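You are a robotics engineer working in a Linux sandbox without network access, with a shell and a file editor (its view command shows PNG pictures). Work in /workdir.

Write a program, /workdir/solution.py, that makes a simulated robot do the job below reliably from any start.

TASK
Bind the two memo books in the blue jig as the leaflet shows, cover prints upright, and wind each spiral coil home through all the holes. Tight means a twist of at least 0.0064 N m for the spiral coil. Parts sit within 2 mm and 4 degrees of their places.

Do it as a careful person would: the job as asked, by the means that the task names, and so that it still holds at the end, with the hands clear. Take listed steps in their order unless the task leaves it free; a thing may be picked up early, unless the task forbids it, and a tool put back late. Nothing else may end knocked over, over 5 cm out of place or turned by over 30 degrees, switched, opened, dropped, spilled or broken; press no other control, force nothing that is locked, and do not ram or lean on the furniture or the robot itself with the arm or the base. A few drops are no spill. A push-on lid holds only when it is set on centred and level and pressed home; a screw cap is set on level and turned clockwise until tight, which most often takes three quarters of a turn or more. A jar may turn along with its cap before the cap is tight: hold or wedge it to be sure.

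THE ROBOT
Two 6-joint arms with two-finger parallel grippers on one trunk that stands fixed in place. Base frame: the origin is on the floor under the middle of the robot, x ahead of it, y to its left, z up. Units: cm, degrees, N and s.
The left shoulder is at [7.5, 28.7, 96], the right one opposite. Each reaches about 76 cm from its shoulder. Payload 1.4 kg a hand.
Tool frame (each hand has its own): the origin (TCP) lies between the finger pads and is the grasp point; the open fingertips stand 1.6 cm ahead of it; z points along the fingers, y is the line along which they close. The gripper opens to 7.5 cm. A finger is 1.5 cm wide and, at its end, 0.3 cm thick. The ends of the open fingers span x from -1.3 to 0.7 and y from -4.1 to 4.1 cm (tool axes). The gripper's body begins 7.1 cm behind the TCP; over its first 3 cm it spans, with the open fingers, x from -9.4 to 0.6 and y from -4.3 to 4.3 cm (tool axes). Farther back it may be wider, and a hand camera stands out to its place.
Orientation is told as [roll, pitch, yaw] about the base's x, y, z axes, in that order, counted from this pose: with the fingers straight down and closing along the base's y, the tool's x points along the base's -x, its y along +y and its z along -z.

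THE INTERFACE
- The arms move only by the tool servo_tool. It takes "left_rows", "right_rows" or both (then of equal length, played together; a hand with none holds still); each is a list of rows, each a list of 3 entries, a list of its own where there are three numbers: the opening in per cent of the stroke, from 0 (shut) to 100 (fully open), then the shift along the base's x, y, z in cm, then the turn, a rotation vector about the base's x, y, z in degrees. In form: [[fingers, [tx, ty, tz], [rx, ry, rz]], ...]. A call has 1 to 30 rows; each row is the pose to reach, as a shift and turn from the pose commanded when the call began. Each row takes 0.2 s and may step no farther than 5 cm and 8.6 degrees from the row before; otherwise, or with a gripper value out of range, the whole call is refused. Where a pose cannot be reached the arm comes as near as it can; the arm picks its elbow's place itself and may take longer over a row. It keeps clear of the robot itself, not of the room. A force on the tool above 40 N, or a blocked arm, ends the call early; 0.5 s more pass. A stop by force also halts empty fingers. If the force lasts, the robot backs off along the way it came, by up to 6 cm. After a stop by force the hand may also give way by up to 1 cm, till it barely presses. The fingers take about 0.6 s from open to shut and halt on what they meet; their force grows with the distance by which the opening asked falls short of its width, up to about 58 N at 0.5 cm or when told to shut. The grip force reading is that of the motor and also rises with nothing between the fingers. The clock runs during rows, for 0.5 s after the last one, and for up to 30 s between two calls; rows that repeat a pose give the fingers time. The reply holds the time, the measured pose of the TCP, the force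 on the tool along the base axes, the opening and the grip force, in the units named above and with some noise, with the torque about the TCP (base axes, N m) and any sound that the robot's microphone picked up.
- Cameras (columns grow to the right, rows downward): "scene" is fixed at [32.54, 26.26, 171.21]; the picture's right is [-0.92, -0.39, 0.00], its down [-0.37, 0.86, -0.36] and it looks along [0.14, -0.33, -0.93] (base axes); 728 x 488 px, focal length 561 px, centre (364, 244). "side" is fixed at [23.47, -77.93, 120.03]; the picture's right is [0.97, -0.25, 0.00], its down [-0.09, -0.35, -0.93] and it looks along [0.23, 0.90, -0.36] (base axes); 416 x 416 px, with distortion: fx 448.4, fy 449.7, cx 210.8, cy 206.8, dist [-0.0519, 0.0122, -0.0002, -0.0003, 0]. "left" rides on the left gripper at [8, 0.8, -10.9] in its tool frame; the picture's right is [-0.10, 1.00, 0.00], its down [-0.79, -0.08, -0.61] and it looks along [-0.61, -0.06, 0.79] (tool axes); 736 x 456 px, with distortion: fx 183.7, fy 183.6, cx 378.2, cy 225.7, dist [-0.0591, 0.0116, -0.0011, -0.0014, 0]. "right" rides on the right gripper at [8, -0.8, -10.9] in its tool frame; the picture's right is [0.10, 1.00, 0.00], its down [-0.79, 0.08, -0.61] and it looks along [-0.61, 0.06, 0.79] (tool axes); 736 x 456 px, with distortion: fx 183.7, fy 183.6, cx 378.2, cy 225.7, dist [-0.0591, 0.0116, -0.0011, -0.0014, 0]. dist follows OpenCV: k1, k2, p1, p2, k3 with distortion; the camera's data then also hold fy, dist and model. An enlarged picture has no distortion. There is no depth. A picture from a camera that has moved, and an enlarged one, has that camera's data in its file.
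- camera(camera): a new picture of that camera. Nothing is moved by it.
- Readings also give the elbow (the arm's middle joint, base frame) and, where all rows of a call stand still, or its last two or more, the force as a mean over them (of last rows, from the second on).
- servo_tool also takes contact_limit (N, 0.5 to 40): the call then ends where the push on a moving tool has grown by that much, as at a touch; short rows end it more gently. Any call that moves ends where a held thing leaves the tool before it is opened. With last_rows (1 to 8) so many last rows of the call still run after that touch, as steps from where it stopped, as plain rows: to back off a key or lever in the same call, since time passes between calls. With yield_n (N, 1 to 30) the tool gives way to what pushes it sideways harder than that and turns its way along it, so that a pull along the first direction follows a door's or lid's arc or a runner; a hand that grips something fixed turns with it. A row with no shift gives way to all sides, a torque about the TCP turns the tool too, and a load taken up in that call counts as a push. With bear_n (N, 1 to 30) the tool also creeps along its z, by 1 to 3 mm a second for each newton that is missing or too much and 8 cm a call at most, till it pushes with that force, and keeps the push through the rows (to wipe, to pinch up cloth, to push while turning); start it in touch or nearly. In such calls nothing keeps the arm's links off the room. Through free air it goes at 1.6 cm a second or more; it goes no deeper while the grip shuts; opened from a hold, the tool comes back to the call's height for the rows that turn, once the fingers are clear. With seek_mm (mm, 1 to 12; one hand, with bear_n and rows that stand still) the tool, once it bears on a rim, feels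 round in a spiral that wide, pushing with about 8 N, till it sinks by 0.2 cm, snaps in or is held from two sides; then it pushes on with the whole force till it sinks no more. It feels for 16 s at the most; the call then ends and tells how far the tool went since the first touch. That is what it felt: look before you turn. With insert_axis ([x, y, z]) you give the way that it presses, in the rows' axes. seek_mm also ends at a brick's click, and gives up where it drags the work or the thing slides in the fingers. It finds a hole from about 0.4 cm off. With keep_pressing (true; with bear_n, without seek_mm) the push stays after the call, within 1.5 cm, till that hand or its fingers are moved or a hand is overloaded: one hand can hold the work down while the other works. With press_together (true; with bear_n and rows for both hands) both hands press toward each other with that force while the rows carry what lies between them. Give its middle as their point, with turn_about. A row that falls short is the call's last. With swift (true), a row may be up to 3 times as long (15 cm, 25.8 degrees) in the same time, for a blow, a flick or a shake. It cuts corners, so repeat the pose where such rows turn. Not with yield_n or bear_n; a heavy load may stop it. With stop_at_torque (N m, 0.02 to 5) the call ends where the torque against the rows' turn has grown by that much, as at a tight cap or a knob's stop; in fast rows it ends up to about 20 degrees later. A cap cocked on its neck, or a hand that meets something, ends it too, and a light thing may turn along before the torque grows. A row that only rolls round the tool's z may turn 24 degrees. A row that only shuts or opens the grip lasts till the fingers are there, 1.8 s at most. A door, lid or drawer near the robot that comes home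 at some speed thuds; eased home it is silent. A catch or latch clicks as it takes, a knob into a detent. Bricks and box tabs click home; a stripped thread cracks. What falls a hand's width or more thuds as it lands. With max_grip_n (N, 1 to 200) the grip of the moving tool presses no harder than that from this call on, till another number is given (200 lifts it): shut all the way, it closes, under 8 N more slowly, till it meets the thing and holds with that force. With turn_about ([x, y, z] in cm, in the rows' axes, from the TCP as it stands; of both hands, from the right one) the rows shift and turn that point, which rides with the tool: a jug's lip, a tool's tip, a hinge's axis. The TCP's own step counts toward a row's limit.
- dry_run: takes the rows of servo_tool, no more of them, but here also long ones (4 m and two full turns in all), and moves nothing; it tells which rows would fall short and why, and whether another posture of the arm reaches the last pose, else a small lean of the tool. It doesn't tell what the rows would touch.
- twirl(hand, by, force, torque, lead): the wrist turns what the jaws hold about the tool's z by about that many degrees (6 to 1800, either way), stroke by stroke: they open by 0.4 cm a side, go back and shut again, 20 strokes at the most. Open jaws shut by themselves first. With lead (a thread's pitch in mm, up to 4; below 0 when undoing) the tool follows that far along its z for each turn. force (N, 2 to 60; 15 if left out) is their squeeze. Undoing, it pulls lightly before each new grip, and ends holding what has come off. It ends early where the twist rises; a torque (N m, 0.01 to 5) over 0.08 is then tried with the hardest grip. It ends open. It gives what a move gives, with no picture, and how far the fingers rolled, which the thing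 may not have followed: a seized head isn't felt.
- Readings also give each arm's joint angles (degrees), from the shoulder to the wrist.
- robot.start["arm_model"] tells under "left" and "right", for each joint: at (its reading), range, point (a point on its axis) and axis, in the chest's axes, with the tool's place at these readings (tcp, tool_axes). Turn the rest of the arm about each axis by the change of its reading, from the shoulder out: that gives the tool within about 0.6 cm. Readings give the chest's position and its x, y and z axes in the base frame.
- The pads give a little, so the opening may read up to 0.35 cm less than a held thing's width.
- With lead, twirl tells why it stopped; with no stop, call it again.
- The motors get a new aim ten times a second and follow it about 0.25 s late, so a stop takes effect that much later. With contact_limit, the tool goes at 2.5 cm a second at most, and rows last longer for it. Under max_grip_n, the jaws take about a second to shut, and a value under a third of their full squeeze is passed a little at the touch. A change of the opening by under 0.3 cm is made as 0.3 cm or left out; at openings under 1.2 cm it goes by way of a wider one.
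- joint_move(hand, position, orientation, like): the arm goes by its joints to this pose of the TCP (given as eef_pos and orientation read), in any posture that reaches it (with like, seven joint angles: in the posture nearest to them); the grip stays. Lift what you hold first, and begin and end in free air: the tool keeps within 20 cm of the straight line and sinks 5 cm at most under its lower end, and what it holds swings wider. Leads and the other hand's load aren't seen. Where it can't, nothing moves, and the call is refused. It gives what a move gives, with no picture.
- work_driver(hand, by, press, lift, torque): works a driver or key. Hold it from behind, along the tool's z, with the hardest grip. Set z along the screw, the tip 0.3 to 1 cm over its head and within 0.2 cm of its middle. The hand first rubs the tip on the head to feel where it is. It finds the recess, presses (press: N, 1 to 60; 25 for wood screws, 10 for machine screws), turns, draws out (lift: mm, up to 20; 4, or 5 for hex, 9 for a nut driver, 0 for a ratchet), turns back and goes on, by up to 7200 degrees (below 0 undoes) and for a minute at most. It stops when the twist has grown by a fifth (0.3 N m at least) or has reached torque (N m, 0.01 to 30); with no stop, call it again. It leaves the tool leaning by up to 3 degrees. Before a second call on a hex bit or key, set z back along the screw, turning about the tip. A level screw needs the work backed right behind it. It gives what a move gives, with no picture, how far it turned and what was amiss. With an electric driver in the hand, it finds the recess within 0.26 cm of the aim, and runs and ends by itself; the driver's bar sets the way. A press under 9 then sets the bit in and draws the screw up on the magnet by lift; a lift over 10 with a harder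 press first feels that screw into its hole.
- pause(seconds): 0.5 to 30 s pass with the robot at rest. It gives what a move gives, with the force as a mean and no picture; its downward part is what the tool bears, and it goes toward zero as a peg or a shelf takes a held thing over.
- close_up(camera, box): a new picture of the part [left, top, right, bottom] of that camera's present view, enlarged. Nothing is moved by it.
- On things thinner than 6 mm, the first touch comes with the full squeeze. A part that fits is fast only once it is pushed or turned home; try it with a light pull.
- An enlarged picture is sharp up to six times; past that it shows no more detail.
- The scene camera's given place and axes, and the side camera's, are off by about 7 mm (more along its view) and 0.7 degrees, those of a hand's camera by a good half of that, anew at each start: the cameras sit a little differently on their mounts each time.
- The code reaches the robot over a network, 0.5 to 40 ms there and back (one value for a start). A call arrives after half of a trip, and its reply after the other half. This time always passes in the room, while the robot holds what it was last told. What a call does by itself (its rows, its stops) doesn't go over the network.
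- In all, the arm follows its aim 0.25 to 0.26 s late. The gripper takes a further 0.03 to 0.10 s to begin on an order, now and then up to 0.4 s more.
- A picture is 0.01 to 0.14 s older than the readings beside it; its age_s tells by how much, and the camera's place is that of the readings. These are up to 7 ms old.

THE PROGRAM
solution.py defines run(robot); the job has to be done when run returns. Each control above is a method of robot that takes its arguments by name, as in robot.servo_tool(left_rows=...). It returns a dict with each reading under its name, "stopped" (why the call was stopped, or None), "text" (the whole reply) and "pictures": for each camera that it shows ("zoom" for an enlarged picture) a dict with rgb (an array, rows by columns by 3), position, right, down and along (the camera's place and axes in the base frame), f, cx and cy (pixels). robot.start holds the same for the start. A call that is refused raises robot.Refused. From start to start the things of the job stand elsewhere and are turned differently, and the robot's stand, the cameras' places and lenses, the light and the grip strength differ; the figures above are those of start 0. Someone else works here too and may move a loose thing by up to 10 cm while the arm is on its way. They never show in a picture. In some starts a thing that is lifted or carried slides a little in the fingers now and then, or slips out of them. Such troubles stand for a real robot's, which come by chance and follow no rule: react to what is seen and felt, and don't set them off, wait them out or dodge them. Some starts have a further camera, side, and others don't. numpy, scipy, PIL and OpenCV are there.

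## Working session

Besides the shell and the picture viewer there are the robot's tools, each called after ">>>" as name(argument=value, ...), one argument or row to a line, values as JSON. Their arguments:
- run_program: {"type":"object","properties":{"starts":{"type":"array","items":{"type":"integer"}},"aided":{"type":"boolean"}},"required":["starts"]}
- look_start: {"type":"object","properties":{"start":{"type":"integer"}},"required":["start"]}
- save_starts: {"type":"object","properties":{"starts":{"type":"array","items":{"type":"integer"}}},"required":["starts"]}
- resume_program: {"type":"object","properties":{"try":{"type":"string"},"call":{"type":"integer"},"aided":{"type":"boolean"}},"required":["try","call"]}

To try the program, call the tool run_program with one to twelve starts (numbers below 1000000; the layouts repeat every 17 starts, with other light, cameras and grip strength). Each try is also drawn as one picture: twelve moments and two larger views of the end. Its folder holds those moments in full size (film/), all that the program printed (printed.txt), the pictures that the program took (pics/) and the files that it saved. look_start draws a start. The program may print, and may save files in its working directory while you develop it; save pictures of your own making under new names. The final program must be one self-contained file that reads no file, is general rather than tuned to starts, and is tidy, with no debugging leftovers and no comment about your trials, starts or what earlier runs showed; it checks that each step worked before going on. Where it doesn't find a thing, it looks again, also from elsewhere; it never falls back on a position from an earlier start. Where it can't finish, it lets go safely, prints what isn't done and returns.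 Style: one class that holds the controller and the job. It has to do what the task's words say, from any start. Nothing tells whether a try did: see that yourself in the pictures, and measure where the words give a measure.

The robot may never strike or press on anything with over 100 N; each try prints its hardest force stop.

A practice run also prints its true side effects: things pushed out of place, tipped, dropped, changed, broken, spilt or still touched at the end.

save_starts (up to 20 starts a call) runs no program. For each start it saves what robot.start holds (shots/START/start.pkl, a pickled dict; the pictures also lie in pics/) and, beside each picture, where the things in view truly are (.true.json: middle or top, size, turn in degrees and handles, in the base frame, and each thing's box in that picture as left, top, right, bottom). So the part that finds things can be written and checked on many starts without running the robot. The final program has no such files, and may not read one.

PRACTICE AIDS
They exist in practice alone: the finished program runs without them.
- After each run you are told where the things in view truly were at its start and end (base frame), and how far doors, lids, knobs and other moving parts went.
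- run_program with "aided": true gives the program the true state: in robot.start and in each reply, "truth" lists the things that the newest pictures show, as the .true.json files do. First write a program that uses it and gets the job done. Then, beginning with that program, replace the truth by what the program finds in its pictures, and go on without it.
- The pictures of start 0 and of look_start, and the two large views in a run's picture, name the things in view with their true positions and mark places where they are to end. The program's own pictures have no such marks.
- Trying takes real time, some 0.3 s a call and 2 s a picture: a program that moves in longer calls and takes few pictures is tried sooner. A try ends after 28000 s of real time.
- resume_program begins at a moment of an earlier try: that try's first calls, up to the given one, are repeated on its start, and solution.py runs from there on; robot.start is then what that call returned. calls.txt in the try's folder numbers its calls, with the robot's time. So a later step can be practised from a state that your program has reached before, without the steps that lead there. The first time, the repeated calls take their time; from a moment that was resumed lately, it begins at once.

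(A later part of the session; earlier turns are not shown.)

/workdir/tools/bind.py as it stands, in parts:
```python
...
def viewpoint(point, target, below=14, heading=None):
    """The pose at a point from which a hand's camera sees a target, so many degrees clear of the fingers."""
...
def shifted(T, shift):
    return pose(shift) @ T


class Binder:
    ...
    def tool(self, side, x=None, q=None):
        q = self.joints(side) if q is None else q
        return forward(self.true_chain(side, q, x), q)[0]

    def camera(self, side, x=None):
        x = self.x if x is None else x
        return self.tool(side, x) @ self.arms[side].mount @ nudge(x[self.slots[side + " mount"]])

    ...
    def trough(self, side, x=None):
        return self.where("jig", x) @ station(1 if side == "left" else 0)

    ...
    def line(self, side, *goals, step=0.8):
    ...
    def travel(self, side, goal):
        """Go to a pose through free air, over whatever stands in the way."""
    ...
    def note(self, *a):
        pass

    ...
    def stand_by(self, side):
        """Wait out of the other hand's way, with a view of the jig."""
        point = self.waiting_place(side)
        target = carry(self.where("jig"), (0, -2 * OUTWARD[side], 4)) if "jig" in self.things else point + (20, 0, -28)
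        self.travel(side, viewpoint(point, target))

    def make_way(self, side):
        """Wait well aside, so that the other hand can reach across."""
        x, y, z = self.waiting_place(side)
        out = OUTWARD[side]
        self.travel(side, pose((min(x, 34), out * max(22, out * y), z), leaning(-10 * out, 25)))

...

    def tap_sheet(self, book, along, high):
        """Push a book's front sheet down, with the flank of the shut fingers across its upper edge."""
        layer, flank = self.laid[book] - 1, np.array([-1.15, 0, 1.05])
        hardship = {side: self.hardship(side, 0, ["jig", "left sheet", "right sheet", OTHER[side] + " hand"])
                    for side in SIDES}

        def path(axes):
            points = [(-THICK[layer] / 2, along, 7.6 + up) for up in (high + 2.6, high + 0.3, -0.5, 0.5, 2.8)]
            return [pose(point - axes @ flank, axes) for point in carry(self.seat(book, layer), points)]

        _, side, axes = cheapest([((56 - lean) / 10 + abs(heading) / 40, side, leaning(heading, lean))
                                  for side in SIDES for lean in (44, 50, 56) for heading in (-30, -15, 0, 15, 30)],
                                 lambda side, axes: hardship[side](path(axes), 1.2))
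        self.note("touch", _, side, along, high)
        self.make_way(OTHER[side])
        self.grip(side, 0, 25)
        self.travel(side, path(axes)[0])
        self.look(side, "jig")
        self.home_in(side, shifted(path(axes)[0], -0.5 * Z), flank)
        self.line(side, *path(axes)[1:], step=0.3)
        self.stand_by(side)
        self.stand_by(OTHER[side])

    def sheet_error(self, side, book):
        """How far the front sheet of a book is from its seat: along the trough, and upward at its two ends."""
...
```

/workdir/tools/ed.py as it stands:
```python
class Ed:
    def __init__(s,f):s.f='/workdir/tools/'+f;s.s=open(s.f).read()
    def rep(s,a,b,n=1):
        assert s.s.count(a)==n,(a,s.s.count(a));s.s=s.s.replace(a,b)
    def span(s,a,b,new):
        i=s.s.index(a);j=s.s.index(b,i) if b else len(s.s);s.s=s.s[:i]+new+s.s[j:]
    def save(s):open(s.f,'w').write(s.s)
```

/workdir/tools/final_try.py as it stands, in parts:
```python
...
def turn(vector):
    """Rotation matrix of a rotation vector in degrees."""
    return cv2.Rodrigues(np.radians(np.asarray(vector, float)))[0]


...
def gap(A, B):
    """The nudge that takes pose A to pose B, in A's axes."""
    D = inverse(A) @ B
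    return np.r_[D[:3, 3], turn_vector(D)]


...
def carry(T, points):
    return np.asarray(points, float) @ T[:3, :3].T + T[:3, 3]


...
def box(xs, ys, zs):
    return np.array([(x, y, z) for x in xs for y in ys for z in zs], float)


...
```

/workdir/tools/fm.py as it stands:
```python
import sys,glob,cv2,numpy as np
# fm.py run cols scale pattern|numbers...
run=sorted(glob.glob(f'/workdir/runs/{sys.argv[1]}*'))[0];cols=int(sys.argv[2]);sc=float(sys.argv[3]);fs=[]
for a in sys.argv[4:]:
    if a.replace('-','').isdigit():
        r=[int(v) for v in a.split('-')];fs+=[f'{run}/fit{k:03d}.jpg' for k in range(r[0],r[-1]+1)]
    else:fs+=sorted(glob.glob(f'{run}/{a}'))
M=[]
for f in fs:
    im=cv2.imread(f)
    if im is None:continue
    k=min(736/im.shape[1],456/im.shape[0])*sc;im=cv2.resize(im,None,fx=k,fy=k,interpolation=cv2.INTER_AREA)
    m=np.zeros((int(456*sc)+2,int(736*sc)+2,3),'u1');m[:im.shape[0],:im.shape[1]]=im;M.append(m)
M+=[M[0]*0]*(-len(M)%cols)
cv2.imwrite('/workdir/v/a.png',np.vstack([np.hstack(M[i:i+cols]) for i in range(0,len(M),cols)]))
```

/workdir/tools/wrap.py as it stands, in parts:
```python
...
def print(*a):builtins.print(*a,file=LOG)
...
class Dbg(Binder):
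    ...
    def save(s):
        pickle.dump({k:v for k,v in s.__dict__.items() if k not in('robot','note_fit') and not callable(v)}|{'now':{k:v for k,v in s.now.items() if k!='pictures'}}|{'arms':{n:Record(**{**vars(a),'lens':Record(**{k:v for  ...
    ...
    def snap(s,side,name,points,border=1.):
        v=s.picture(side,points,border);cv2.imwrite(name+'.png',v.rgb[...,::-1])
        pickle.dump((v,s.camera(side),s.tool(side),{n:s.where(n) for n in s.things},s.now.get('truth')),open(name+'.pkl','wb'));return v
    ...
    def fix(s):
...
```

View /workdir/v/a.png

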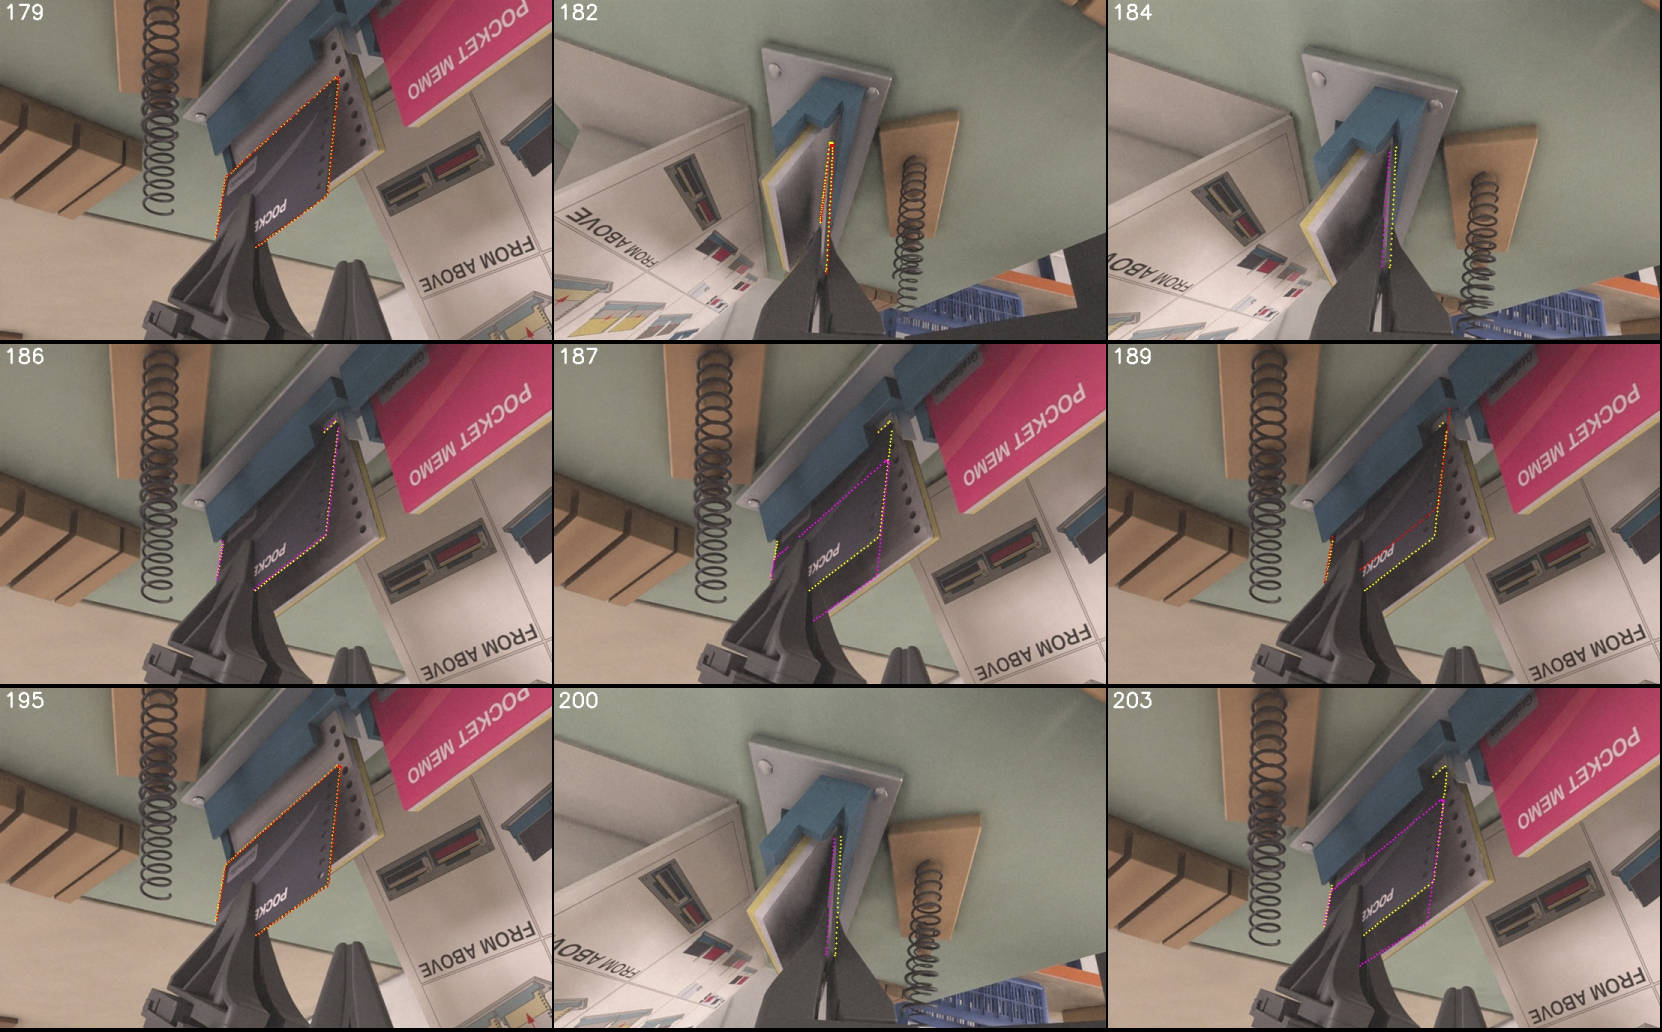

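```bash
cd /workdir; sed -n 104,200p runs/112_start301/log.txt | cut -c1-170 | grep -v " jig "; python3 tools/fm.py 112_start301 3 0.75 64 67 69 71 72 80 82 84 85
```

```text
== step laying the squared block of the left book call 104 t=168.2
   plan left 1 1.16 [1, 0, 1, 5] 0 -14
   travel left room 2.27 need 2.0  q [ 11.6   12.82 117.5   50.56  88.46 -82.95]
   fit49 l left rack [ 0.06  0.05  0.24 -0.18  0.34  0.31] sd [0.01 0.01 0.03 0.13 0.12 0.06] share 0.70 surprise 3 
   fit50 l left rack [-0.04  0.   -0.02  0.09  0.03  0.17] sd [0.01 0.01 0.02 0.13 0.11 0.06] share 0.73 surprise 1 
   astride [ 0.07  0.03 -0.11 -0.46 -0.05 -0.35]
== closing left call 112 t=182.1
   width 0.35 held [ 0.06 -0.09  0.02  0.    0.03 -0.15]
== lifted left call 114 t=187.3
   travel left room 1.43 need 1.16  q [ 36.76  36.74  82.39  50.69  96.82 -52.4 ]
   fit53 r left load [ 0.01  0.01 -2.2   0.59  0.51  0.22] sd [0.08 0.15 0.14 0.32 0.19 0.17] share 1.00 surprise 5 
   fit55 r left load [ 0.12  0.01  0.02 -0.06 -0.08  0.11] sd [0.08 0.15 0.15 0.33 0.2  0.16] share 1.00 surprise 2 
   fit57 l left load [-0.02  0.15 -0.08 -0.02 -0.69  0.27] sd [0.09 0.39 1.8  1.8  0.71 0.37] share 0.97 surprise 7 
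== over left call 122 t=195.0
   felt [  0.09  -0.49   0.96   0.95 -29.63  -0.7 ]
   fit59 l left load [-0.01 -0.02  0.01  0.26  0.24 -0.04] sd [0.28 0.77 3.35 3.08 0.91 0.88] share 0.98 surprise 1 
   fit61 r left load [-0.08  0.14  0.15  3.11 -0.37 -0.77] sd [0.34 0.71 0.7  0.58 0.41 0.59] share 0.89 surprise 13 
   down [  0.07  -0.34   0.86   4.13 -29.73  -0.19] floor 0.19 along 0.05
== try left call 131 t=206.2
   travel left room 0.45 need -0.24  q [ 36.08  31.51  84.75  50.96  93.44 -53.79]
   fit64 r left load [ 0.01  0.03 -0.09  1.15  0.44  0.41] sd [0.06 0.12 0.1  0.35 0.2  0.17] share 0.99 surprise 3 
   fit66 r left load [0.05 0.   0.02 0.21 0.07 0.03] sd [0.08 0.15 0.14 0.33 0.19 0.16] share 1.00 surprise 0 
   fit68 l left load [-0.    0.15 -0.11  0.09 -0.46  0.21] sd [0.09 0.45 1.64 2.16 0.69 0.3 ] share 0.95 surprise 6 
== over left call 140 t=214.3
   felt [  0.18  -0.28   1.27   1.04 -30.18  -1.21]
   fit70 l left load [ 0.01 -0.02  0.02  0.26  0.27 -0.16] sd [0.41 1.76 4.12 4.33 1.02 0.99] share 0.95 surprise 2 
   fit72 r left load [-0.06  0.08  0.17  3.51 -0.22 -0.76] sd [0.32 0.69 0.67 0.59 0.38 0.57] share 0.92 surprise 24 
   down [ -0.01  -0.02   0.97   4.45 -29.85  -0.57] floor 0.19 along 0.2
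== try left call 149 t=225.4
   travel left room 0.56 need -0.14  q [ 34.76  29.27  88.51  46.63  89.47 -54.87]
   fit75 r left load [-0.01  0.15 -0.1   1.46  0.37  0.42] sd [0.06 0.12 0.09 0.33 0.2  0.17] share 1.00 surprise 3 
   fit77 r left load [-0.01  0.08 -0.01  0.22  0.09  0.16] sd [0.07 0.13 0.12 0.31 0.18 0.15] share 1.00 surprise 0 
   fit79 l left load [ 0.    0.07 -0.04  0.08 -0.42  0.09] sd [0.09 0.5  1.46 2.54 0.68 0.27] share 0.98 surprise 3 
== over left call 158 t=233.4
   felt [  0.16  -0.2    1.25   1.08 -29.98  -1.  ]
   fit81 l left load [ 0.02 -0.02  0.02  0.22  0.27 -0.24] sd [0.42 2.19 3.92 4.36 0.86 1.01] share 0.93 surprise 3 
   fit83 r left load [-0.09  0.16  0.15  3.59  0.14 -1.22] sd [0.21 0.45 0.44 0.54 0.31 0.35] share 0.90 surprise 16 
   down [  0.16  -0.1    1.21   4.48 -30.03  -0.58] floor 0.19 along 0.21
== try left call 164 t=241.4
   travel left room 0.6 need -0.25  q [ 32.91  26.37  92.89  42.51  84.83 -56.74]
   fit86 r left load [-0.02  0.06 -0.12  1.32  0.15  0.93] sd [0.07 0.13 0.1  0.35 0.2  0.18] share 1.00 surprise 8 
   fit88 r left load [0.02 0.08 0.05 0.41 0.07 0.19] sd [0.08 0.15 0.14 0.33 0.19 0.16] share 1.00 surprise 1 
   fit90 l left load [ 0.01  0.09 -0.06  0.08 -0.44  0.11] sd [0.09 0.54 1.31 2.91 0.67 0.25] share 0.98 surprise 3 
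== over left call 173 t=249.7
   felt [  0.2   -0.05   1.35   1.22 -30.47  -0.83]
   fit92 l left load [ 0.03 -0.01  0.02  0.21  0.35 -0.27] sd [0.43 2.63 3.64 4.37 0.75 1.15] share 0.88 surprise 4 
   fit94 r left load [-0.1   0.16  0.1   3.26  0.35 -1.3 ] sd [0.19 0.42 0.41 0.52 0.29 0.32] share 0.85 surprise 15 
   down [  0.2    0.01   1.31   4.22 -30.42  -0.52] floor 0.19 along 0.26
== try left call 179 t=257.9
   TROUBLE a sheet doesn't go down between the stops of the left trough
   travel left room 1.88 need 1.04  q [ 24.22 -14.37 113.63  50.11  74.86 -19.78]
   travel right room 10.51 need 2.0  q [ 23.23 -14.36 114.16  51.38  75.12 -20.19]
   travel left room 1.43 need 1.28  q [ 31.33  24.35  96.42  38.68  80.54 -57.97]
   fit97 r left load [-0.07  0.07  0.01  1.31 -0.06  1.11] sd [0.08 0.16 0.15 0.31 0.19 0.18] share 1.00 surprise 11 
   fit99 r left load [ 0.05  0.04  0.    0.26 -0.13  0.29] sd [0.08 0.15 0.15 0.32 0.19 0.17] share 1.00 surprise 1 
   fit101 l left load [ 0.02  0.11 -0.09  0.08 -0.4   0.06] sd [0.09 0.55 1.15 3.23 0.67 0.24] share 0.95 surprise 3 
== over left call 193 t=278.1
   felt [  0.07  -0.08   0.17   0.64 -29.11   0.76]
   fit103 l left load [ 0.   -0.    0.01  0.04 -0.06 -0.06] sd [0.49 3.01 3.32 4.34 0.81 1.2 ] share 0.81 surprise 0 
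   fit105 r left load [ 0.    0.03  0.03 -0.01  0.   -0.06] sd [0.84 1.64 1.34 2.59 1.36 1.57] share 0.97 surprise 0 
   down [  0.08   0.03   0.18   0.76 -29.08   0.68] floor 0.19 along 0.05
== try left call 199 t=285.9
== down left call 200 t=287.4
== laid left call 202 t=292.0
   plan press 0.06 [14, 28, 0]
   travel left room 1.88 need 1.6 [[0, 0, 0], [-1, 0, 4]] q [ 26.61  27.44 100.45  27.42  69.08 -61.79]
```

View /workdir/v/a.png

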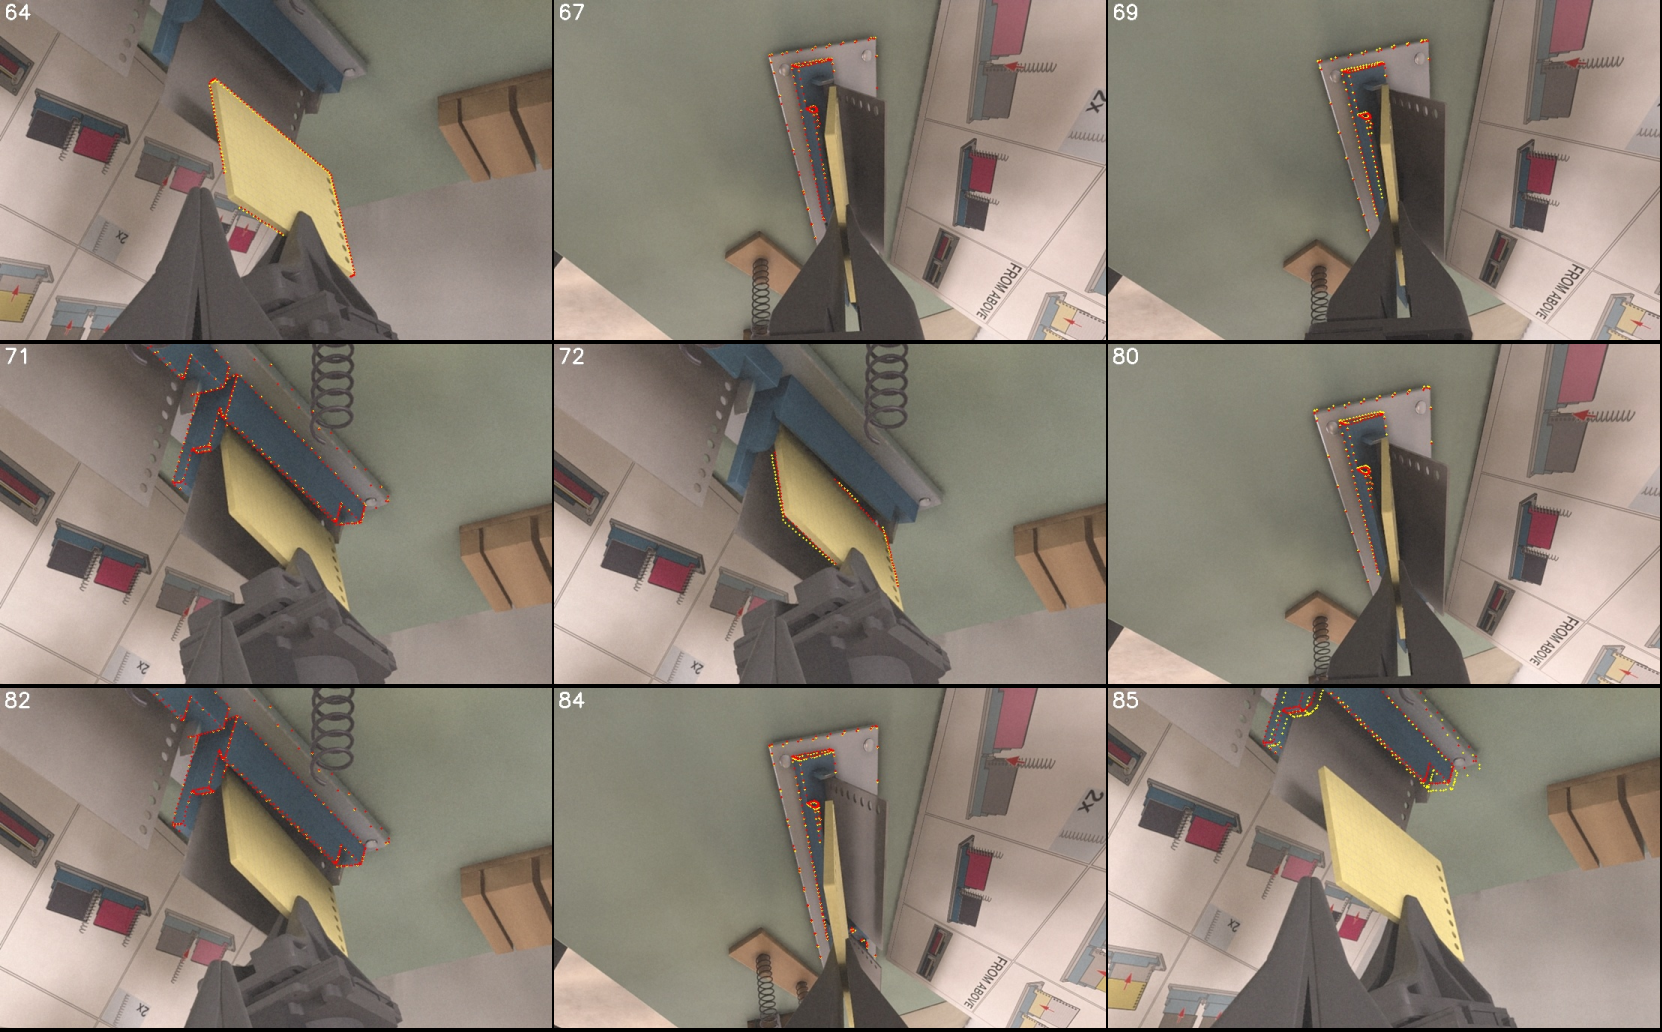

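```bash
cd /workdir; sed -n 210,470p tools/base.py
```

```text
def edge_peaks(view, pixel, normal, sides, reach, count=6):
    """The likeliest edges across each point: their offsets in pixels and their weights."""
    steps = np.arange(-reach - 4, reach + 5.0)
    line = pixel[:, None] + steps[:, None] * normal[:, None]
    run = (normal[:, ::-1] * [-1, 1])[:, None]
    shade = sum(read(view.soft, line + k * run) for k in (-3, -1.5, 0, 1.5, 3)) / 5
    filled = np.minimum(cv2.morphologyEx(shade, cv2.MORPH_CLOSE, np.ones((1, 7), np.uint8)), 1.25 * shade)
    rows = (np.maximum(*sides) == PALE) & (np.minimum(*sides) == ANY)
    shade[rows] = filled[rows]                                                       # printed lines are no edges
    change, hue, colour = shade[:, 2:] - shade[:, :-2], unit(shade[:, 1:-1]), np.log(shade)
    rise = np.linalg.norm(2 * change - hue * (change * hue).sum(2, keepdims=True), axis=2)      # hue counts twice
    before, here, after = rise[:, 2:-4], rise[:, 3:-3], rise[:, 4:-2]
    strength = (here - 2 * view.grain) / (here + 0.08 * shade[:, 4:-4].mean(2))
    weight = ((here >= after) & (here > before)) * strength.clip(0)
    c, brighter = chroma(colour) - view.table, (colour[:, 7:-1] - colour[:, 1:-7]).mean(2)
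    shadow = 0.7 * np.clip((0.5 - shade.mean(2) / view.level) / 0.12, 0, 1)         # too dark to show a colour
    for side, sign, near, far in ((sides[0], 1, np.s_[1:-7], np.s_[7:-1]), (sides[1], -1, np.s_[7:-1], np.s_[1:-7])):
        weight[side == DARK] *= sign * brighter[side == DARK] > 0
        rows = (side == PALE) & (np.minimum(*sides) == BLUE)
        weight[rows] *= sign * brighter[rows] < 0.3
        for tint in set(side) - {ANY, DARK}:
            rows = side == tint
            behind = (tint == BLUE) | (tint == YELLOW) & (np.maximum(*sides)[rows, None] == PALE)
            weight[rows] *= 0.1 + 0.9 * np.maximum(likeness(c[rows, near], tint), shadow[rows, near] * behind)
            rows &= sides[0] != sides[1]
            if tint < NEUTRAL:
                weight[rows] *= 1 - 0.8 * likeness(c[rows, far], tint)
    offset = steps[4:-4] + np.clip(0.5 * (before - after) / np.minimum(before - 2 * here + after, -1e-6), -0.5, 0.5)
    best = np.argsort(-weight, 1)[:, :count]
    return np.take_along_axis(offset, best, 1), np.take_along_axis(weight, best, 1)


def reach_of_colour(view, place, starts, way):
    """How far the colour of a flat face goes on from these points of it."""
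    steps = np.arange(0, 3, 0.02)
    colour = read(view.log, project(view, carry(place, starts[:, None] + steps[:, None] * way)))
    change = np.median(np.linalg.norm(colour - np.median(colour[:, :10], (0, 1)), axis=2), 0)
    return steps[np.argmax(change > 0.45 * change.max())]


def settle(sights, x0, cov, tries=60, limit=450):
    """Find the unknowns x (prior x0, cov) with which the bodies' edges lie on those in the pictures.

    A sight is (view, body, function from x to the body's pose in the camera, other bodies that may hide it).
    Gives x, the information gained on it, and the share of the edges that were found."""
    random = np.random.default_rng(0)
    prior, x, spread = np.linalg.inv(cov), np.array(x0, float), cov
    gained, share = 0 * prior, 0.0
    for stage in range(4):
        found = []
        for view, body, place, others in sights:
            point, pixel, normal, sides = edge_points(view, body, place(x), others(x), limit)
            if len(point) >= 5:
                J = slopes(lambda v: (project(view, carry(place(v), point)) * normal).sum(1), x)[1]
                reach = int(np.clip(2.5 * np.percentile(np.sqrt(((J @ spread) * J).sum(1)), 80), 5, 110))
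                found.append((J, *edge_peaks(view, pixel, normal, sides, reach), np.full(len(J), reach)))
        if not found:
            return np.array(x0, float), 0 * prior, 0.0
        J, offset, weight, reach = (np.concatenate(part).astype(np.float32) for part in zip(*found))
        step = random.multivariate_normal(0 * x, spread, tries if reach.max() > 6 else 1)
        step[0] = 0
        for width in np.geomspace(max(reach.mean() / 4, 1.5), 0.9, 12):
            miss = offset - (step @ J.T).astype(np.float32)[..., None]
            pull = weight * np.exp(-0.5 * (miss / width) ** 2)
            total = pull.sum(2)
            trust = 0.3 / width ** 2 / (total + 0.15)
            gained = np.einsum("kn,ni,nj->kij", total * trust, J, J, optimize=True)
            away = x + step - x0
            score = 0.3 * np.log(total + 0.15).sum(1) - 0.5 * ((away @ prior) * away).sum(1)
            gradient = ((pull * miss).sum(2) * trust) @ J - away @ prior
            step += np.linalg.solve(gained + prior, gradient[..., None])[..., 0]
            best = np.argsort(-score)[:max(1, int(len(step) * 0.8))]
            step, gained, total = step[best], gained[best], total[best]
        x, gained, share = x + step[0], gained[0], float((total[0] > 0.15).mean())
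        spread = np.linalg.inv(prior + gained / (300, 30, 3, 1)[stage])
    return x, gained, share


# ---------------------------------------------------------------- the things of the job

LEAN = 15.0                           # degrees by which the jig's back walls lean


def station(k):
    """A trough of the jig: x into its back wall, y from its end stop to the holes, z up the wall."""
    return pose((-0.43, -14.35 + 15.5 * k, 1.55), turn(Y * LEAN))


def jig():
    """The jig, with few points on the edges of its plate, which are bevelled."""
    parts = [(box((-3.95, 3.95), (-15.85, 15.85), (0.02, 0.75)), NEUTRAL)]
    for k in (0, 1):
        low = lambda x: (x * np.sin(np.radians(LEAN)) - 0.8) / np.cos(np.radians(LEAN))
        local = [box((0, 0.82), (-0.82, 11.24), (0, 4.97)),
                 [(x, y, z) for x in (-1.87, 0.82) for y in (-0.82, 13.97) for z in (0, low(x))],
                 [(x, y, z) for y in (-0.82, 11.24)
                  for x, z in ((-1.24, 0), (-1.87, 0), (-1.87, 1.28), (-1.64, 1.28), (-1.24, 0.64))],
                 [(x, y, z) for x in (0, -1.24)
                  for y, z in ((-0.82, 0), (0, 0), (0, 2.27), (-0.41, 2.97), (-0.82, 2.97))],
                 [(x, y, z) for y in (1.77, 8.8) for x, z in ((0.82, low(0.82)), (0.82, 4.12), (3.14, low(3.14)))]]
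        parts += [(carry(station(k), corners), BLUE) for corners in local]
    body = solid(parts)
    return thinned(body, (body.tint == BLUE) | (np.arange(len(body.tint)) % 3 == 0))


THICK = (0.2, 0.4, 0.4, 0.2)          # back board, squared block, ruled block, cover


def sheet_tint(side, layer):
    return (PALE, YELLOW, PALE, RED if side == "left" else DARK)[layer]


def sheet_parts(side, layer, T=np.eye(4)):
    """A sheet: x toward its back, y toward its holes, z up from mid lower edge. A cover's back is pale."""
    t, tint = THICK[layer] / 2, sheet_tint(side, layer)
    plies = [((-t, t - 0.035), tint), ((t - 0.035, t), PALE)] if layer == 3 else [((-t, t), tint)]
    return [(carry(T, box(xs, (-6.35, 6.35), (0, 7.6))), tint) for xs, tint in plies]


def slot(layer):
    return pose((5.4 - 3.6 * layer, 0, 0.6))


def rack(side, taken):
    """A rack with the sheets that are still in it."""
    sheets = [part for k in range(taken, 4) for part in sheet_parts(side, k, slot(k))]
    return solid([(box((-6.9, 6.9), (-5, 5), (0.02, 2.6)), WOOD)] + sheets, plain=not sheets)


def post(radius, low, high):
    angles = np.arange(8) * np.pi / 4
    return np.array([(radius * np.cos(a), radius * np.sin(a), z) for a in angles for z in (low, high)])


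def peg_board():
    return solid([(box((-2.5, 2.5), (-7, 7), (0.02, 1.2)), WOOD)], plain=True)


PITCH, COIL_RADIUS, WIRE_LENGTH = 0.847, 0.8, 9.64
MOUTH = (0.44, 6.36, 7.6)             # where a coil's axis meets the top of a book, in the cover's axes


def helix(heights):
    angle = 2 * np.pi * np.asarray(heights) / PITCH
    return np.stack([COIL_RADIUS * np.cos(angle), COIL_RADIUS * np.sin(angle), heights], -1)


def coil(foot=0.0):
    """A spiral coil that begins at some height of a fixed screw line."""
    heights = foot + np.arange(0.4, WIRE_LENGTH - 0.4, PITCH / 40)
    return Record(planes=[], tints=[], corners=post(0.9, foot, foot + 9.8), wire=0.08, plain=True, foot=foot,
                  point=helix(heights), along=unit(helix(heights + 0.001) - helix(heights)))


def wire_evidence(view, place, heights, others):
    """For heights along a coil's screw line: 1 where the picture shows wire, -1 where it shows none."""
    core = carry(place, helix(heights))
    pixel = project(view, core)
    across = unit(project(view, carry(place, helix(heights + 0.001))) - pixel)[:, ::-1] * [-1, 1]
    light = view.log.mean(2)
    shade = [read(light, (pixel + k * across * view.f[0] / core[:, 2:])[None])[0]
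             for k in (-0.17, -0.04, 0, 0.04, 0.17)]
    middle = np.min(shade[1:4], 0)
    ridge = np.minimum(shade[0], shade[4]) - middle
    shown = (core[:, 2] > 2) & (pixel > 3).all(1) & (pixel < view.size - 4).all(1)
    for other, at, margin in others:
        shown &= first_hit(other, inverse(at)[:3, 3], carry(inverse(at), core), margin)[0] > 1
    wire = shown & (ridge > 0.25)
    if wire.sum() < 20:
        return 0 * heights
    bright = np.clip((middle - np.percentile(middle[wire], 80) - 0.3) / 0.25, 0, 1)
    return shown * (np.clip((ridge - 0.1) / 0.2, 0, 1) * (1 - bright) - bright * (ridge < 0.25))


def finger_parts(opening, rows=3):
    cuts = [(1.6, (-0.78, 0.49), 0.3), (-1.42, (-2.83, 0.73), 0.63),
            (-3.5, (-4.24, 0.86), 1.42), (-7.1, (-6.7, 1), 3.0)]
    return [([(x, s * (opening / 2 + y), z) for z, xs, w in cuts[k:k + 2] for x in xs for y in (0, w)], NEUTRAL)
            for s in (-1, 1) for k in range(rows)]


def hand_parts(opening):
    return finger_parts(opening) + [(box((-9.4, 0.8), (-4.5, 4.5), (-10, -6.9)), NEUTRAL),
                                    (box((-8.5, -0.5), (-4, 4), (-26, -10)), NEUTRAL)]


def seek(view, camera, body, level, xs, ys, yaws, covers=(), count=3):
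    """The places on the table (x, y, yaw) where a picture's colours suit a body best, with their scores."""
    colour = chroma(cv2.GaussianBlur(view.log, (0, 0), 1)) - view.table
    tints = sorted({TABLE, *body.tints})
    maps = np.dstack([likeness(colour, tint) for tint in tints]).astype(np.float32)
    hidden = np.zeros(maps.shape[:2], np.uint8)
    for corners in covers:
        cv2.fillConvexPoly(hidden, cv2.convexHull(project(view, corners).clip(-3000, 3000).astype(np.int32)), 1)
    maps[hidden > 0] = 0.3
    random = np.random.default_rng(0)
    low, high = body.corners.min(0), body.corners.max(0)
    probes = random.uniform(low - [1.5, 1.5, 0], high + [1.5, 1.5, 0], (260, 3))
    grid = np.stack(np.meshgrid(np.arange(*xs, 0.8), np.arange(*ys, 0.8), level), -1).reshape(-1, 3)
    cells = np.unique(grid // 12, axis=0, return_inverse=True)[1].ravel()
    C, found = inverse(camera), []
    for yaw in yaws:
        R = turn(Z * yaw)
        for cell in range(cells.max() + 1):
            spots = grid[cells == cell]
            tint = first_hit(body, (camera[:3, 3] - spots.mean(0)) @ R, probes)[1].clip(TABLE)
            weight = np.array([0.3 if t >= NEUTRAL else 1 for t in tint]) / np.sqrt(np.bincount(tint)[tint] + 10)
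            pixels = project(view, carry(C, spots)[:, None] + probes @ R.T @ C[:3, :3].T).astype(np.float32)
            seen = cv2.remap(maps, pixels[..., 0], pixels[..., 1], cv2.INTER_NEAREST, borderValue=[0.25] * 4)
            score = seen[:, np.arange(len(tint)), np.searchsorted(tints, tint)] @ weight / weight.sum()
            found.append((score.max(), *spots[score.argmax(), :2], yaw))
    best = []
    for row in sorted(found, reverse=True):
        if len(best) < count and all(np.hypot(row[1] - b[1], row[2] - b[2]) > 2.5 or abs(row[3] - b[3]) > 15
                                     for b in best):
            best.append(row)
    return best


# ---------------------------------------------------------------- arms

STRETCH = np.array([1, 1, 9, 1, 1, 1])          # the elbow keeps well clear of its stretched pose


def chain_of(start, side):
    model, used = start["arm_model"][side], [0, 1, 3, 4, 5, 6]
    chest = pose(start["chest position"], np.array(start["chest axes"]).T)
    u, _, v = np.linalg.svd(chest[:3, :3] @ np.array(model["tool_axes"]).T)
    return Record(used=used, at=np.array(model["at"])[used], limits=np.array(model["range"])[used].T,
                  points=carry(chest, model["point"])[used], tool=pose(carry(chest, model["tcp"]), u @ v),
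                  axes=unit(np.array(model["axis"])[used] @ chest[:3, :3].T))


def forward(chain, q):
    """The tool's pose, and each joint's point and axis."""
    T, points, axes = np.eye(4), [], []
    for point, axis, angle in zip(chain.points, chain.axes, q - chain.at):
        points.append(T[:3, :3] @ point + T[:3, 3])
        axes.append(T[:3, :3] @ axis)
        R = turn(axis * angle)
        T = T @ pose(point - R @ point, R)
    return T @ chain.tool, np.array(points), np.array(axes)


def solve(chain, goal, q, margin=0.0, rounds=40):
    """The joint angles near q that bring the tool to a pose, and by how much they miss it."""
    low, high = chain.limits[0] + margin * STRETCH, chain.limits[1] - margin
    for _ in range(rounds):
        T, points, axes = forward(chain, q)
        miss = np.r_[goal[:3, 3] - T[:3, 3], 7 * np.radians(turn_vector(goal[:3, :3] @ T[:3, :3].T))]
        J = np.c_[np.cross(axes, T[:3, 3] - points), 7 * axes].T
        damping = (0.2 + 4 * min(np.linalg.norm(miss), 3)) * np.eye(6)
        step = np.linalg.solve(J.T @ J + damping, J.T @ miss)
        J[:, (q <= low) & (step < 0) | (q >= high) & (step > 0)] = 0
        step = np.degrees(np.linalg.solve(J.T @ J + damping, J.T @ miss))
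        q, before = np.clip(q + step * 17 / max(17, np.abs(step).max()), low, high), q
        if np.abs(q - before).max() < 0.02:
            break
    return q, np.linalg.norm(miss * (1, 1, 1, 2, 2, 2))
```

```bash
cd /workdir; ls runs/112_start322 | grep state | tr '\n' ' '; echo; awk '/step laying the back board of the right/{f=1} f' runs/112_start322/log.txt | grep -E "felt|down \[|error|step|right sheet" | head -36 | cut -c1-170
cat > solution.py <<'E'
import sys; sys.path.insert(0,'/workdir/tools')
from wrap import *
def run(robot):
    d=Dbg(robot,'/workdir/runs/112_start322/state324.pkl').fix()
    d.stand_by('right')
    for t in robot.camera(camera='scene')['truth']:
        print({k:v for k,v in t.items() if k!='box'})
    d.make_way('right')
    tgt=carry(d.trough('right'),(-0.8,12.8,1))
    for k,(ang,away,up) in enumerate(((36,8,8),(0,9,7),(70,8,9))):
        try:
            d.travel('left',viewpoint(tgt+turn(Z*-ang)@(-away*X)+up*Z,tgt,22))
            d.snap('left','near%d'%k,carry(d.trough('right'),box((-2,1),(10.5,15),(-0.5,4))),0.3)
        except RuntimeError as e:print(e)
E
```

```text
state0.pkl state100.pkl state102.pkl state108.pkl state110.pkl state117.pkl state119.pkl state127.pkl state135.pkl state136.pkl state138.pkl state144.pkl state146.pkl state154.pkl state156.pkl state164.pkl state171.pkl state172.pkl state174.pkl state180.pkl state182.pkl state189.pkl state191.pkl state199.pkl state205.pkl state206.pkl state208.pkl state214.pkl state216.pkl state224.pkl state226.pkl state234.pkl state241.pkl state242.pkl state244.pkl state250.pkl state252.pkl state259.pkl state261.pkl state269.pkl state277.pkl state278.pkl state280.pkl state286.pkl state288.pkl state296.pkl state298.pkl state306.pkl state315.pkl state316.pkl state318.pkl state324.pkl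 state344.pkl state365.pkl state38.pkl state383.pkl state403.pkl state414.pkl state436.pkl state45.pkl state456.pkl state47.pkl state474.pkl state493.pkl state504.pkl state524.pkl state543.pkl state55.pkl state561.pkl state581.pkl state592.pkl state610.pkl state63.pkl state632.pkl state64.pkl state652.pkl state66.pkl state671.pkl state72.pkl state74.pkl state82.pkl state84.pkl state92.pkl state99.pkl 
== step laying the back board of the right book call 74 t=118.4
   felt [ -0.04  -0.02   0.12   0.71 -28.79   0.42]
   down [ -0.05  -0.07   0.05   1.05 -28.82   0.5 ] floor 0.1 along 0.05
   fit48 r right sheet [-0.09 -0.02 -0.01  0.26 -0.53  0.34] sd [1.04 0.44 0.32 1.22 2.04 3.38] share 0.93 surprise 2 
   error right 0 [ 0.   -0.05  0.01]
== step laying the squared block of the left book call 110 t=175.7
   felt [  0.09  -0.04   0.11   0.18 -28.66   0.52]
   down [  0.07   0.02   0.1    0.21 -28.67   0.57] floor 0.19 along 0.05
   error left 1 [-0.04 -0.06 -0.  ]
== step laying the squared block of the right book call 146 t=233.8
   felt [  0.02   0.     0.17   0.6  -28.63   0.3 ]
   down [  0.01  -0.03   0.14   0.48 -28.72   0.37] floor 0.19 along 0.05
   fit80 r right sheet [-0.07  0.05 -0.02  0.06 -0.31  0.28] sd [0.97 0.41 0.31 1.18 1.98 3.28] share 0.91 surprise 1 
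   error right 1 [ 0.06 -0.03 -0.02]
== step laying the ruled block of the left book call 182 t=292.6
   felt [  0.06  -0.06   0.17   0.15 -29.02   0.34]
   down [  0.08   0.01   0.22  -0.   -29.05   0.38] floor 0.31 along 0.05
   error left 2 [-0.04 -0.1  -0.04]
== step laying the ruled block of the right book call 216 t=346.5
   felt [  0.08  -0.07   0.29   0.74 -29.04   0.1 ]
   down [  0.03   0.01   0.3    0.92 -29.08   0.04] floor 0.31 along 0.05
   fit112 r right sheet [-0.01  0.1  -0.07 -0.07 -0.12  0.04] sd [0.76 0.32 0.24 0.93 1.66 2.61] share 0.85 surprise 0 
   error right 2 [ 0.1  -0.06 -0.08]
== step laying the cover of the left book call 252 t=405.5
   felt [  0.07  -0.03   0.56   0.78 -28.81   0.52]
   down [  0.05   0.02   0.56   0.9  -28.73   0.43] floor 0.62 along 0.05
   error left 3 [ 0.05 -0.07 -0.03]
== step laying the cover of the right book call 288 t=460.2
   felt [  0.06   0.14   0.74   0.58 -28.92   0.35]
   down [  0.01   0.12   0.67   0.41 -28.89   0.34] floor 0.62 along 0.05
   fit145 r right sheet [-0.13 -0.    0.38  2.13 -0.43  0.7 ] sd [0.48 0.2  0.15 0.63 1.16 1.72] share 0.82 surprise 7 
   error right 3 [0.15 0.13 0.6 ]
   fit147 r right sheet [-0.13 -0.05  0.35  2.52 -1.28  0.4 ] sd [0.44 0.26 0.09 0.35 0.8  1.83] share 0.72 surprise 6 
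   error right 3 [0.12 0.06 0.62]
   fit151 r right sheet [-0.13 -0.01  0.36  2.16 -0.41  0.68] sd [0.49 0.2  0.15 0.63 1.17 1.73] share 0.83 surprise 7 
   error right 3 [0.15 0.11 0.58]
```

>>> resume_program(
  try="112_start322",
  call=324,
  aided=true,
)

```text
start 322: the program ran to its end; ended at 542 s after 10 calls; force stops 0; side effects: none; picture: runs/113_start322/film.png
truly, at the start (base frame, cm): back board middle [43.5, 35.6, 78.4], turned -60.0 degrees; squared block middle [40.4, 33.8, 78.4], turned -60.0 degrees; ruled block middle [37.3, 32.0, 78.4], turned -60.0 degrees; front cover middle [34.1, 30.2, 78.4], turned -60.0 degrees; back board middle [40.2, -15.4, 78.4], turned -112.0 degrees; squared block middle [36.9, -14.0, 78.4], turned -112.0 degrees; ruled block middle [33.6, -12.7, 78.4], turned -112.0 degrees; front cover middle [30.2, -11.3, 78.4], turned -112.0 degrees; spiral coil middle [30.9, 18.9, 80.1], turned -56.0 degrees; spiral coil middle [35.3, 12.2, 80.1], turned -56.0 degrees; sheet rack middle [38.8, 32.9, 75.3], turned -60.0 degrees; peg board middle [33.1, 15.5, 76.1], turned -56.0 degrees; sheet rack middle [35.2, -13.4, 75.3], turned -112.0 degrees; parts bin middle [12.0, 64.0, 109.3], turned 0.0 degrees; leaflet middle [70.0, 7.1, 87.3], turned -90.0 degrees
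truly, at the end (base frame, cm): back board middle [52.4, 17.0, 79.3], turned -90.0 degrees; squared block middle [52.1, 17.0, 79.4], turned -90.0 degrees; ruled block middle [51.7, 17.0, 79.5], turned -90.0 degrees; front cover middle [51.4, 17.0, 79.6], turned -90.0 degrees; back board middle [52.4, 1.6, 79.4], turned -90.0 degrees; squared block middle [52.1, 1.6, 79.4], turned -90.0 degrees; ruled block middle [51.7, 1.6, 79.5], turned -90.0 degrees; front cover middle [51.5, 1.6, 80.0], turned -90.0 degrees; spiral coil middle [30.9, 18.9, 80.1], turned -56.0 degrees; spiral coil middle [35.3, 12.2, 80.1], turned -56.0 degrees; peg board middle [33.1, 15.5, 76.1], turned -56.0 degrees; sheet rack middle [38.6, 32.8, 75.3], turned -59.0 degrees; leaflet middle [70.0, 7.1, 87.3], turned -90.0 degrees; sheet rack middle [35.1, -13.3, 75.3], turned -113.0 degrees
```

```bash
cd /workdir; cat runs/113_start322/log.txt | cut -c1-220 | tail -12; ls runs/113_start322 | head -20; python3 tools/fm.py 113_start322 2 1.1 'near*.png'
```

```text
{'name': 'front cover', 'centre': [51.5, 1.6, 80.0], 'size': [12.7, 0.2, 7.6], 'yaw': -90.0, 'tilt': 15, 'foot_top_z': [76.1, 84.0]}
{'name': 'spiral coil', 'centre': [30.9, 18.9, 80.1], 'size': [1.8, 1.8, 9.8], 'yaw': -56.0, 'tilt': 0, 'foot_top_z': [75.2, 85.0]}
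{'name': 'spiral coil', 'centre': [35.3, 12.2, 80.1], 'size': [1.8, 1.8, 9.8], 'yaw': -56.0, 'tilt': 0, 'foot_top_z': [75.2, 85.0]}
{'name': 'sheet rack', 'centre': [35.1, -13.3, 75.3], 'size': [10.0, 13.8, 2.6], 'yaw': -113.0, 'tilt': 0, 'foot_top_z': [74.0, 76.6]}
{'name': 'sheet rack', 'centre': [38.6, 32.8, 75.3], 'size': [10.0, 13.8, 2.6], 'yaw': -59.0, 'tilt': 0, 'foot_top_z': [74.0, 76.6]}
{'name': 'peg board', 'centre': [33.1, 15.5, 76.1], 'size': [14.0, 5.0, 4.2], 'yaw': -56.0, 'tilt': 0, 'foot_top_z': [74.0, 78.2]}
{'name': 'parts bin', 'centre': [12.0, 64.0, 109.3], 'size': [15.0, 23.5, 12.5], 'yaw': 0.0, 'tilt': 0, 'foot_top_z': [103.1, 115.6], 'handles': [[12.0, 52.5, 109.5]]}
{'name': 'leaflet', 'centre': [70.0, 7.1, 87.3], 'size': [42.0, 19.3, 26.5], 'yaw': -90.0, 'tilt': 0, 'foot_top_z': [74.0, 100.5]}
   travel right room 10.73 need 2.0  q [ 18.2  -12.5  109.36  59.36  92.35   9.52]
   travel left room 1.2 need 1.05  q [ 19.07  17.49 139.25 -32.36  73.89 -11.39]
   travel left room 0.86 need 0.71 [[-2, 0, 8], [0, 0, 0]] q [ 42.8   24.02 137.88 -37.2  126.34  19.01]
   travel left room 0.67 need 0.65  q [  5.88  28.8  109.06  12.09  41.   -52.05]
calls.txt
film
film.png
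log.txt
near0.pkl
near0.png
near1.pkl
near1.png
near2.pkl
near2.png
pics
printed.txt
solution.py
```

View /workdir/v/a.png

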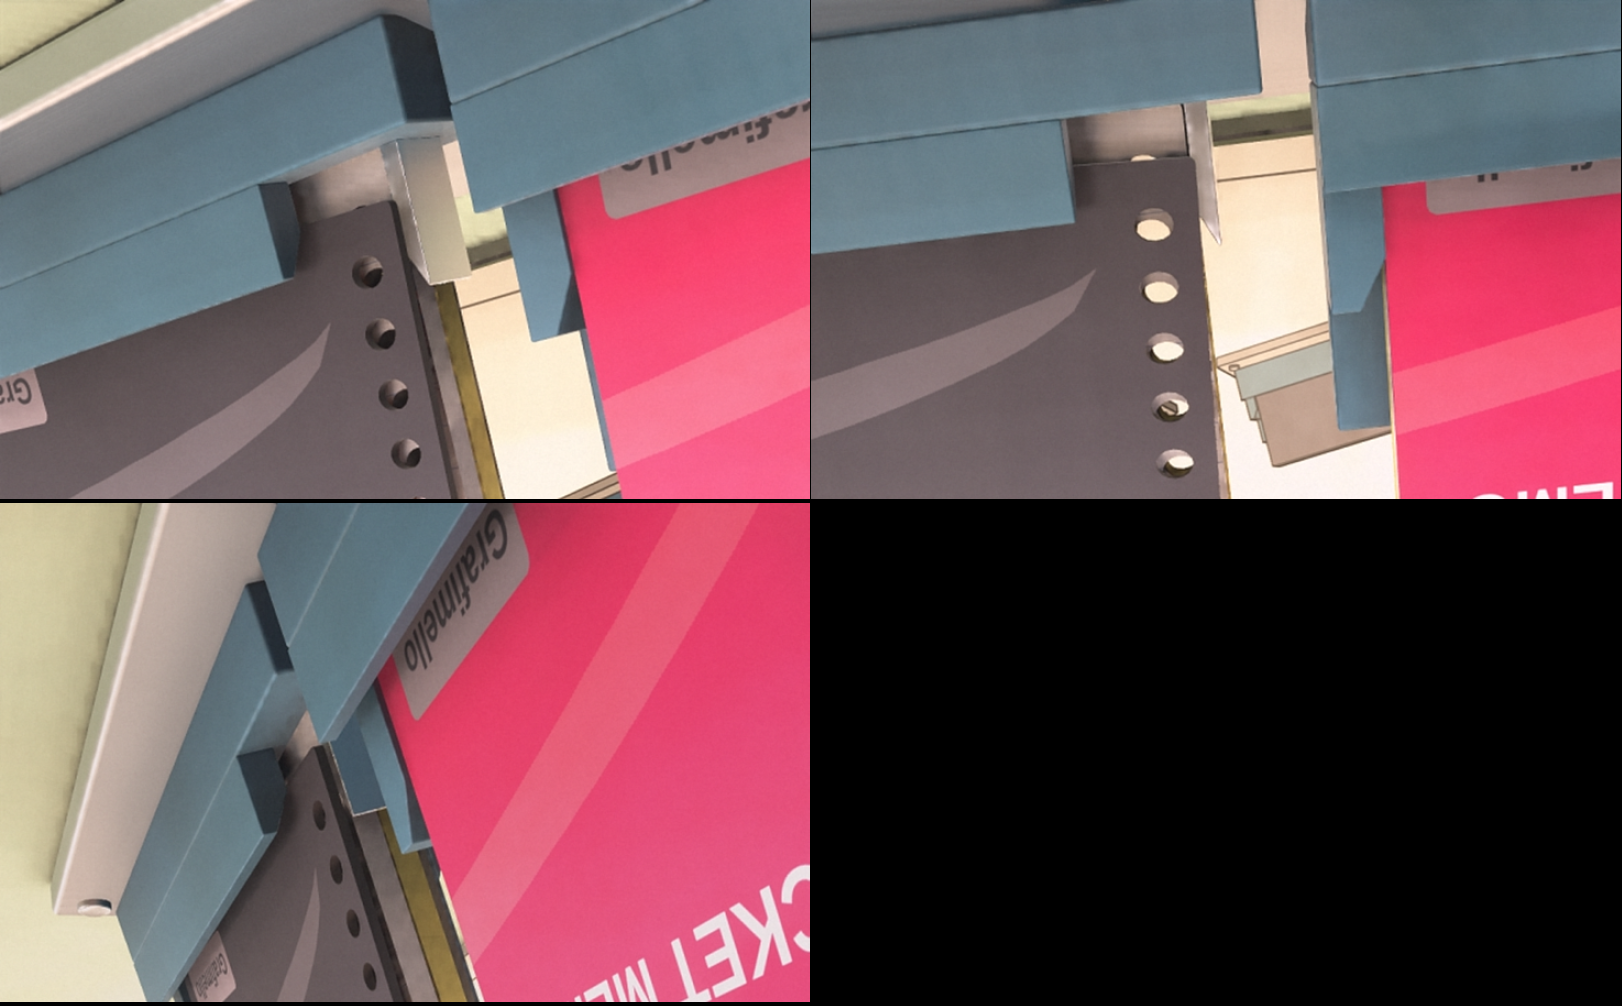

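```bash
cd /workdir/tools; cp bind.py bind_v14.py; python3 - <<'E'
from ed import Ed
e=Ed('bind.py')
e.rep("def tap_sheet(self, book, along, high):","def tap_sheet(self, book, along, high, beyond):")
e.rep("for up in (high + 2.6, high + 0.3, -0.5, 0.5, 2.8)]","for up in (high + 2.6, high + 0.3, 0, 0.5, 2.8)]")
e.rep("        self.line(side, *path(axes)[1:], step=0.3)\n","        _, near, down, *away = path(axes)\n        self.line(side, near, shifted(down, -beyond * self.trough(book)[:3, 2]), step=0.3)\n        self.note('force', self.now[side + '_ft_force'], gap(down, self.tool(side)))\n        self.line(side, *away, step=0.3)\n")
e.save()
E
cd ..; cat > solution.py <<'E'
import sys; sys.path.insert(0,'/workdir/tools')
from wrap import *
def run(robot):
    d=Dbg(robot,'/workdir/runs/112_start322/state324.pkl').fix()
    d.stand_by('right')
    for beyond in (1.5,2.5,3.5,5):
        e=d.sheet_error('right','right');print('error',np.array(e))
        if max(e[1:])<0.2:break
        d.tap_sheet('right',3,max(e[1:]),beyond)
    e=d.sheet_error('right','right');print('error',np.array(e))
E
```

```text
(no output)
```

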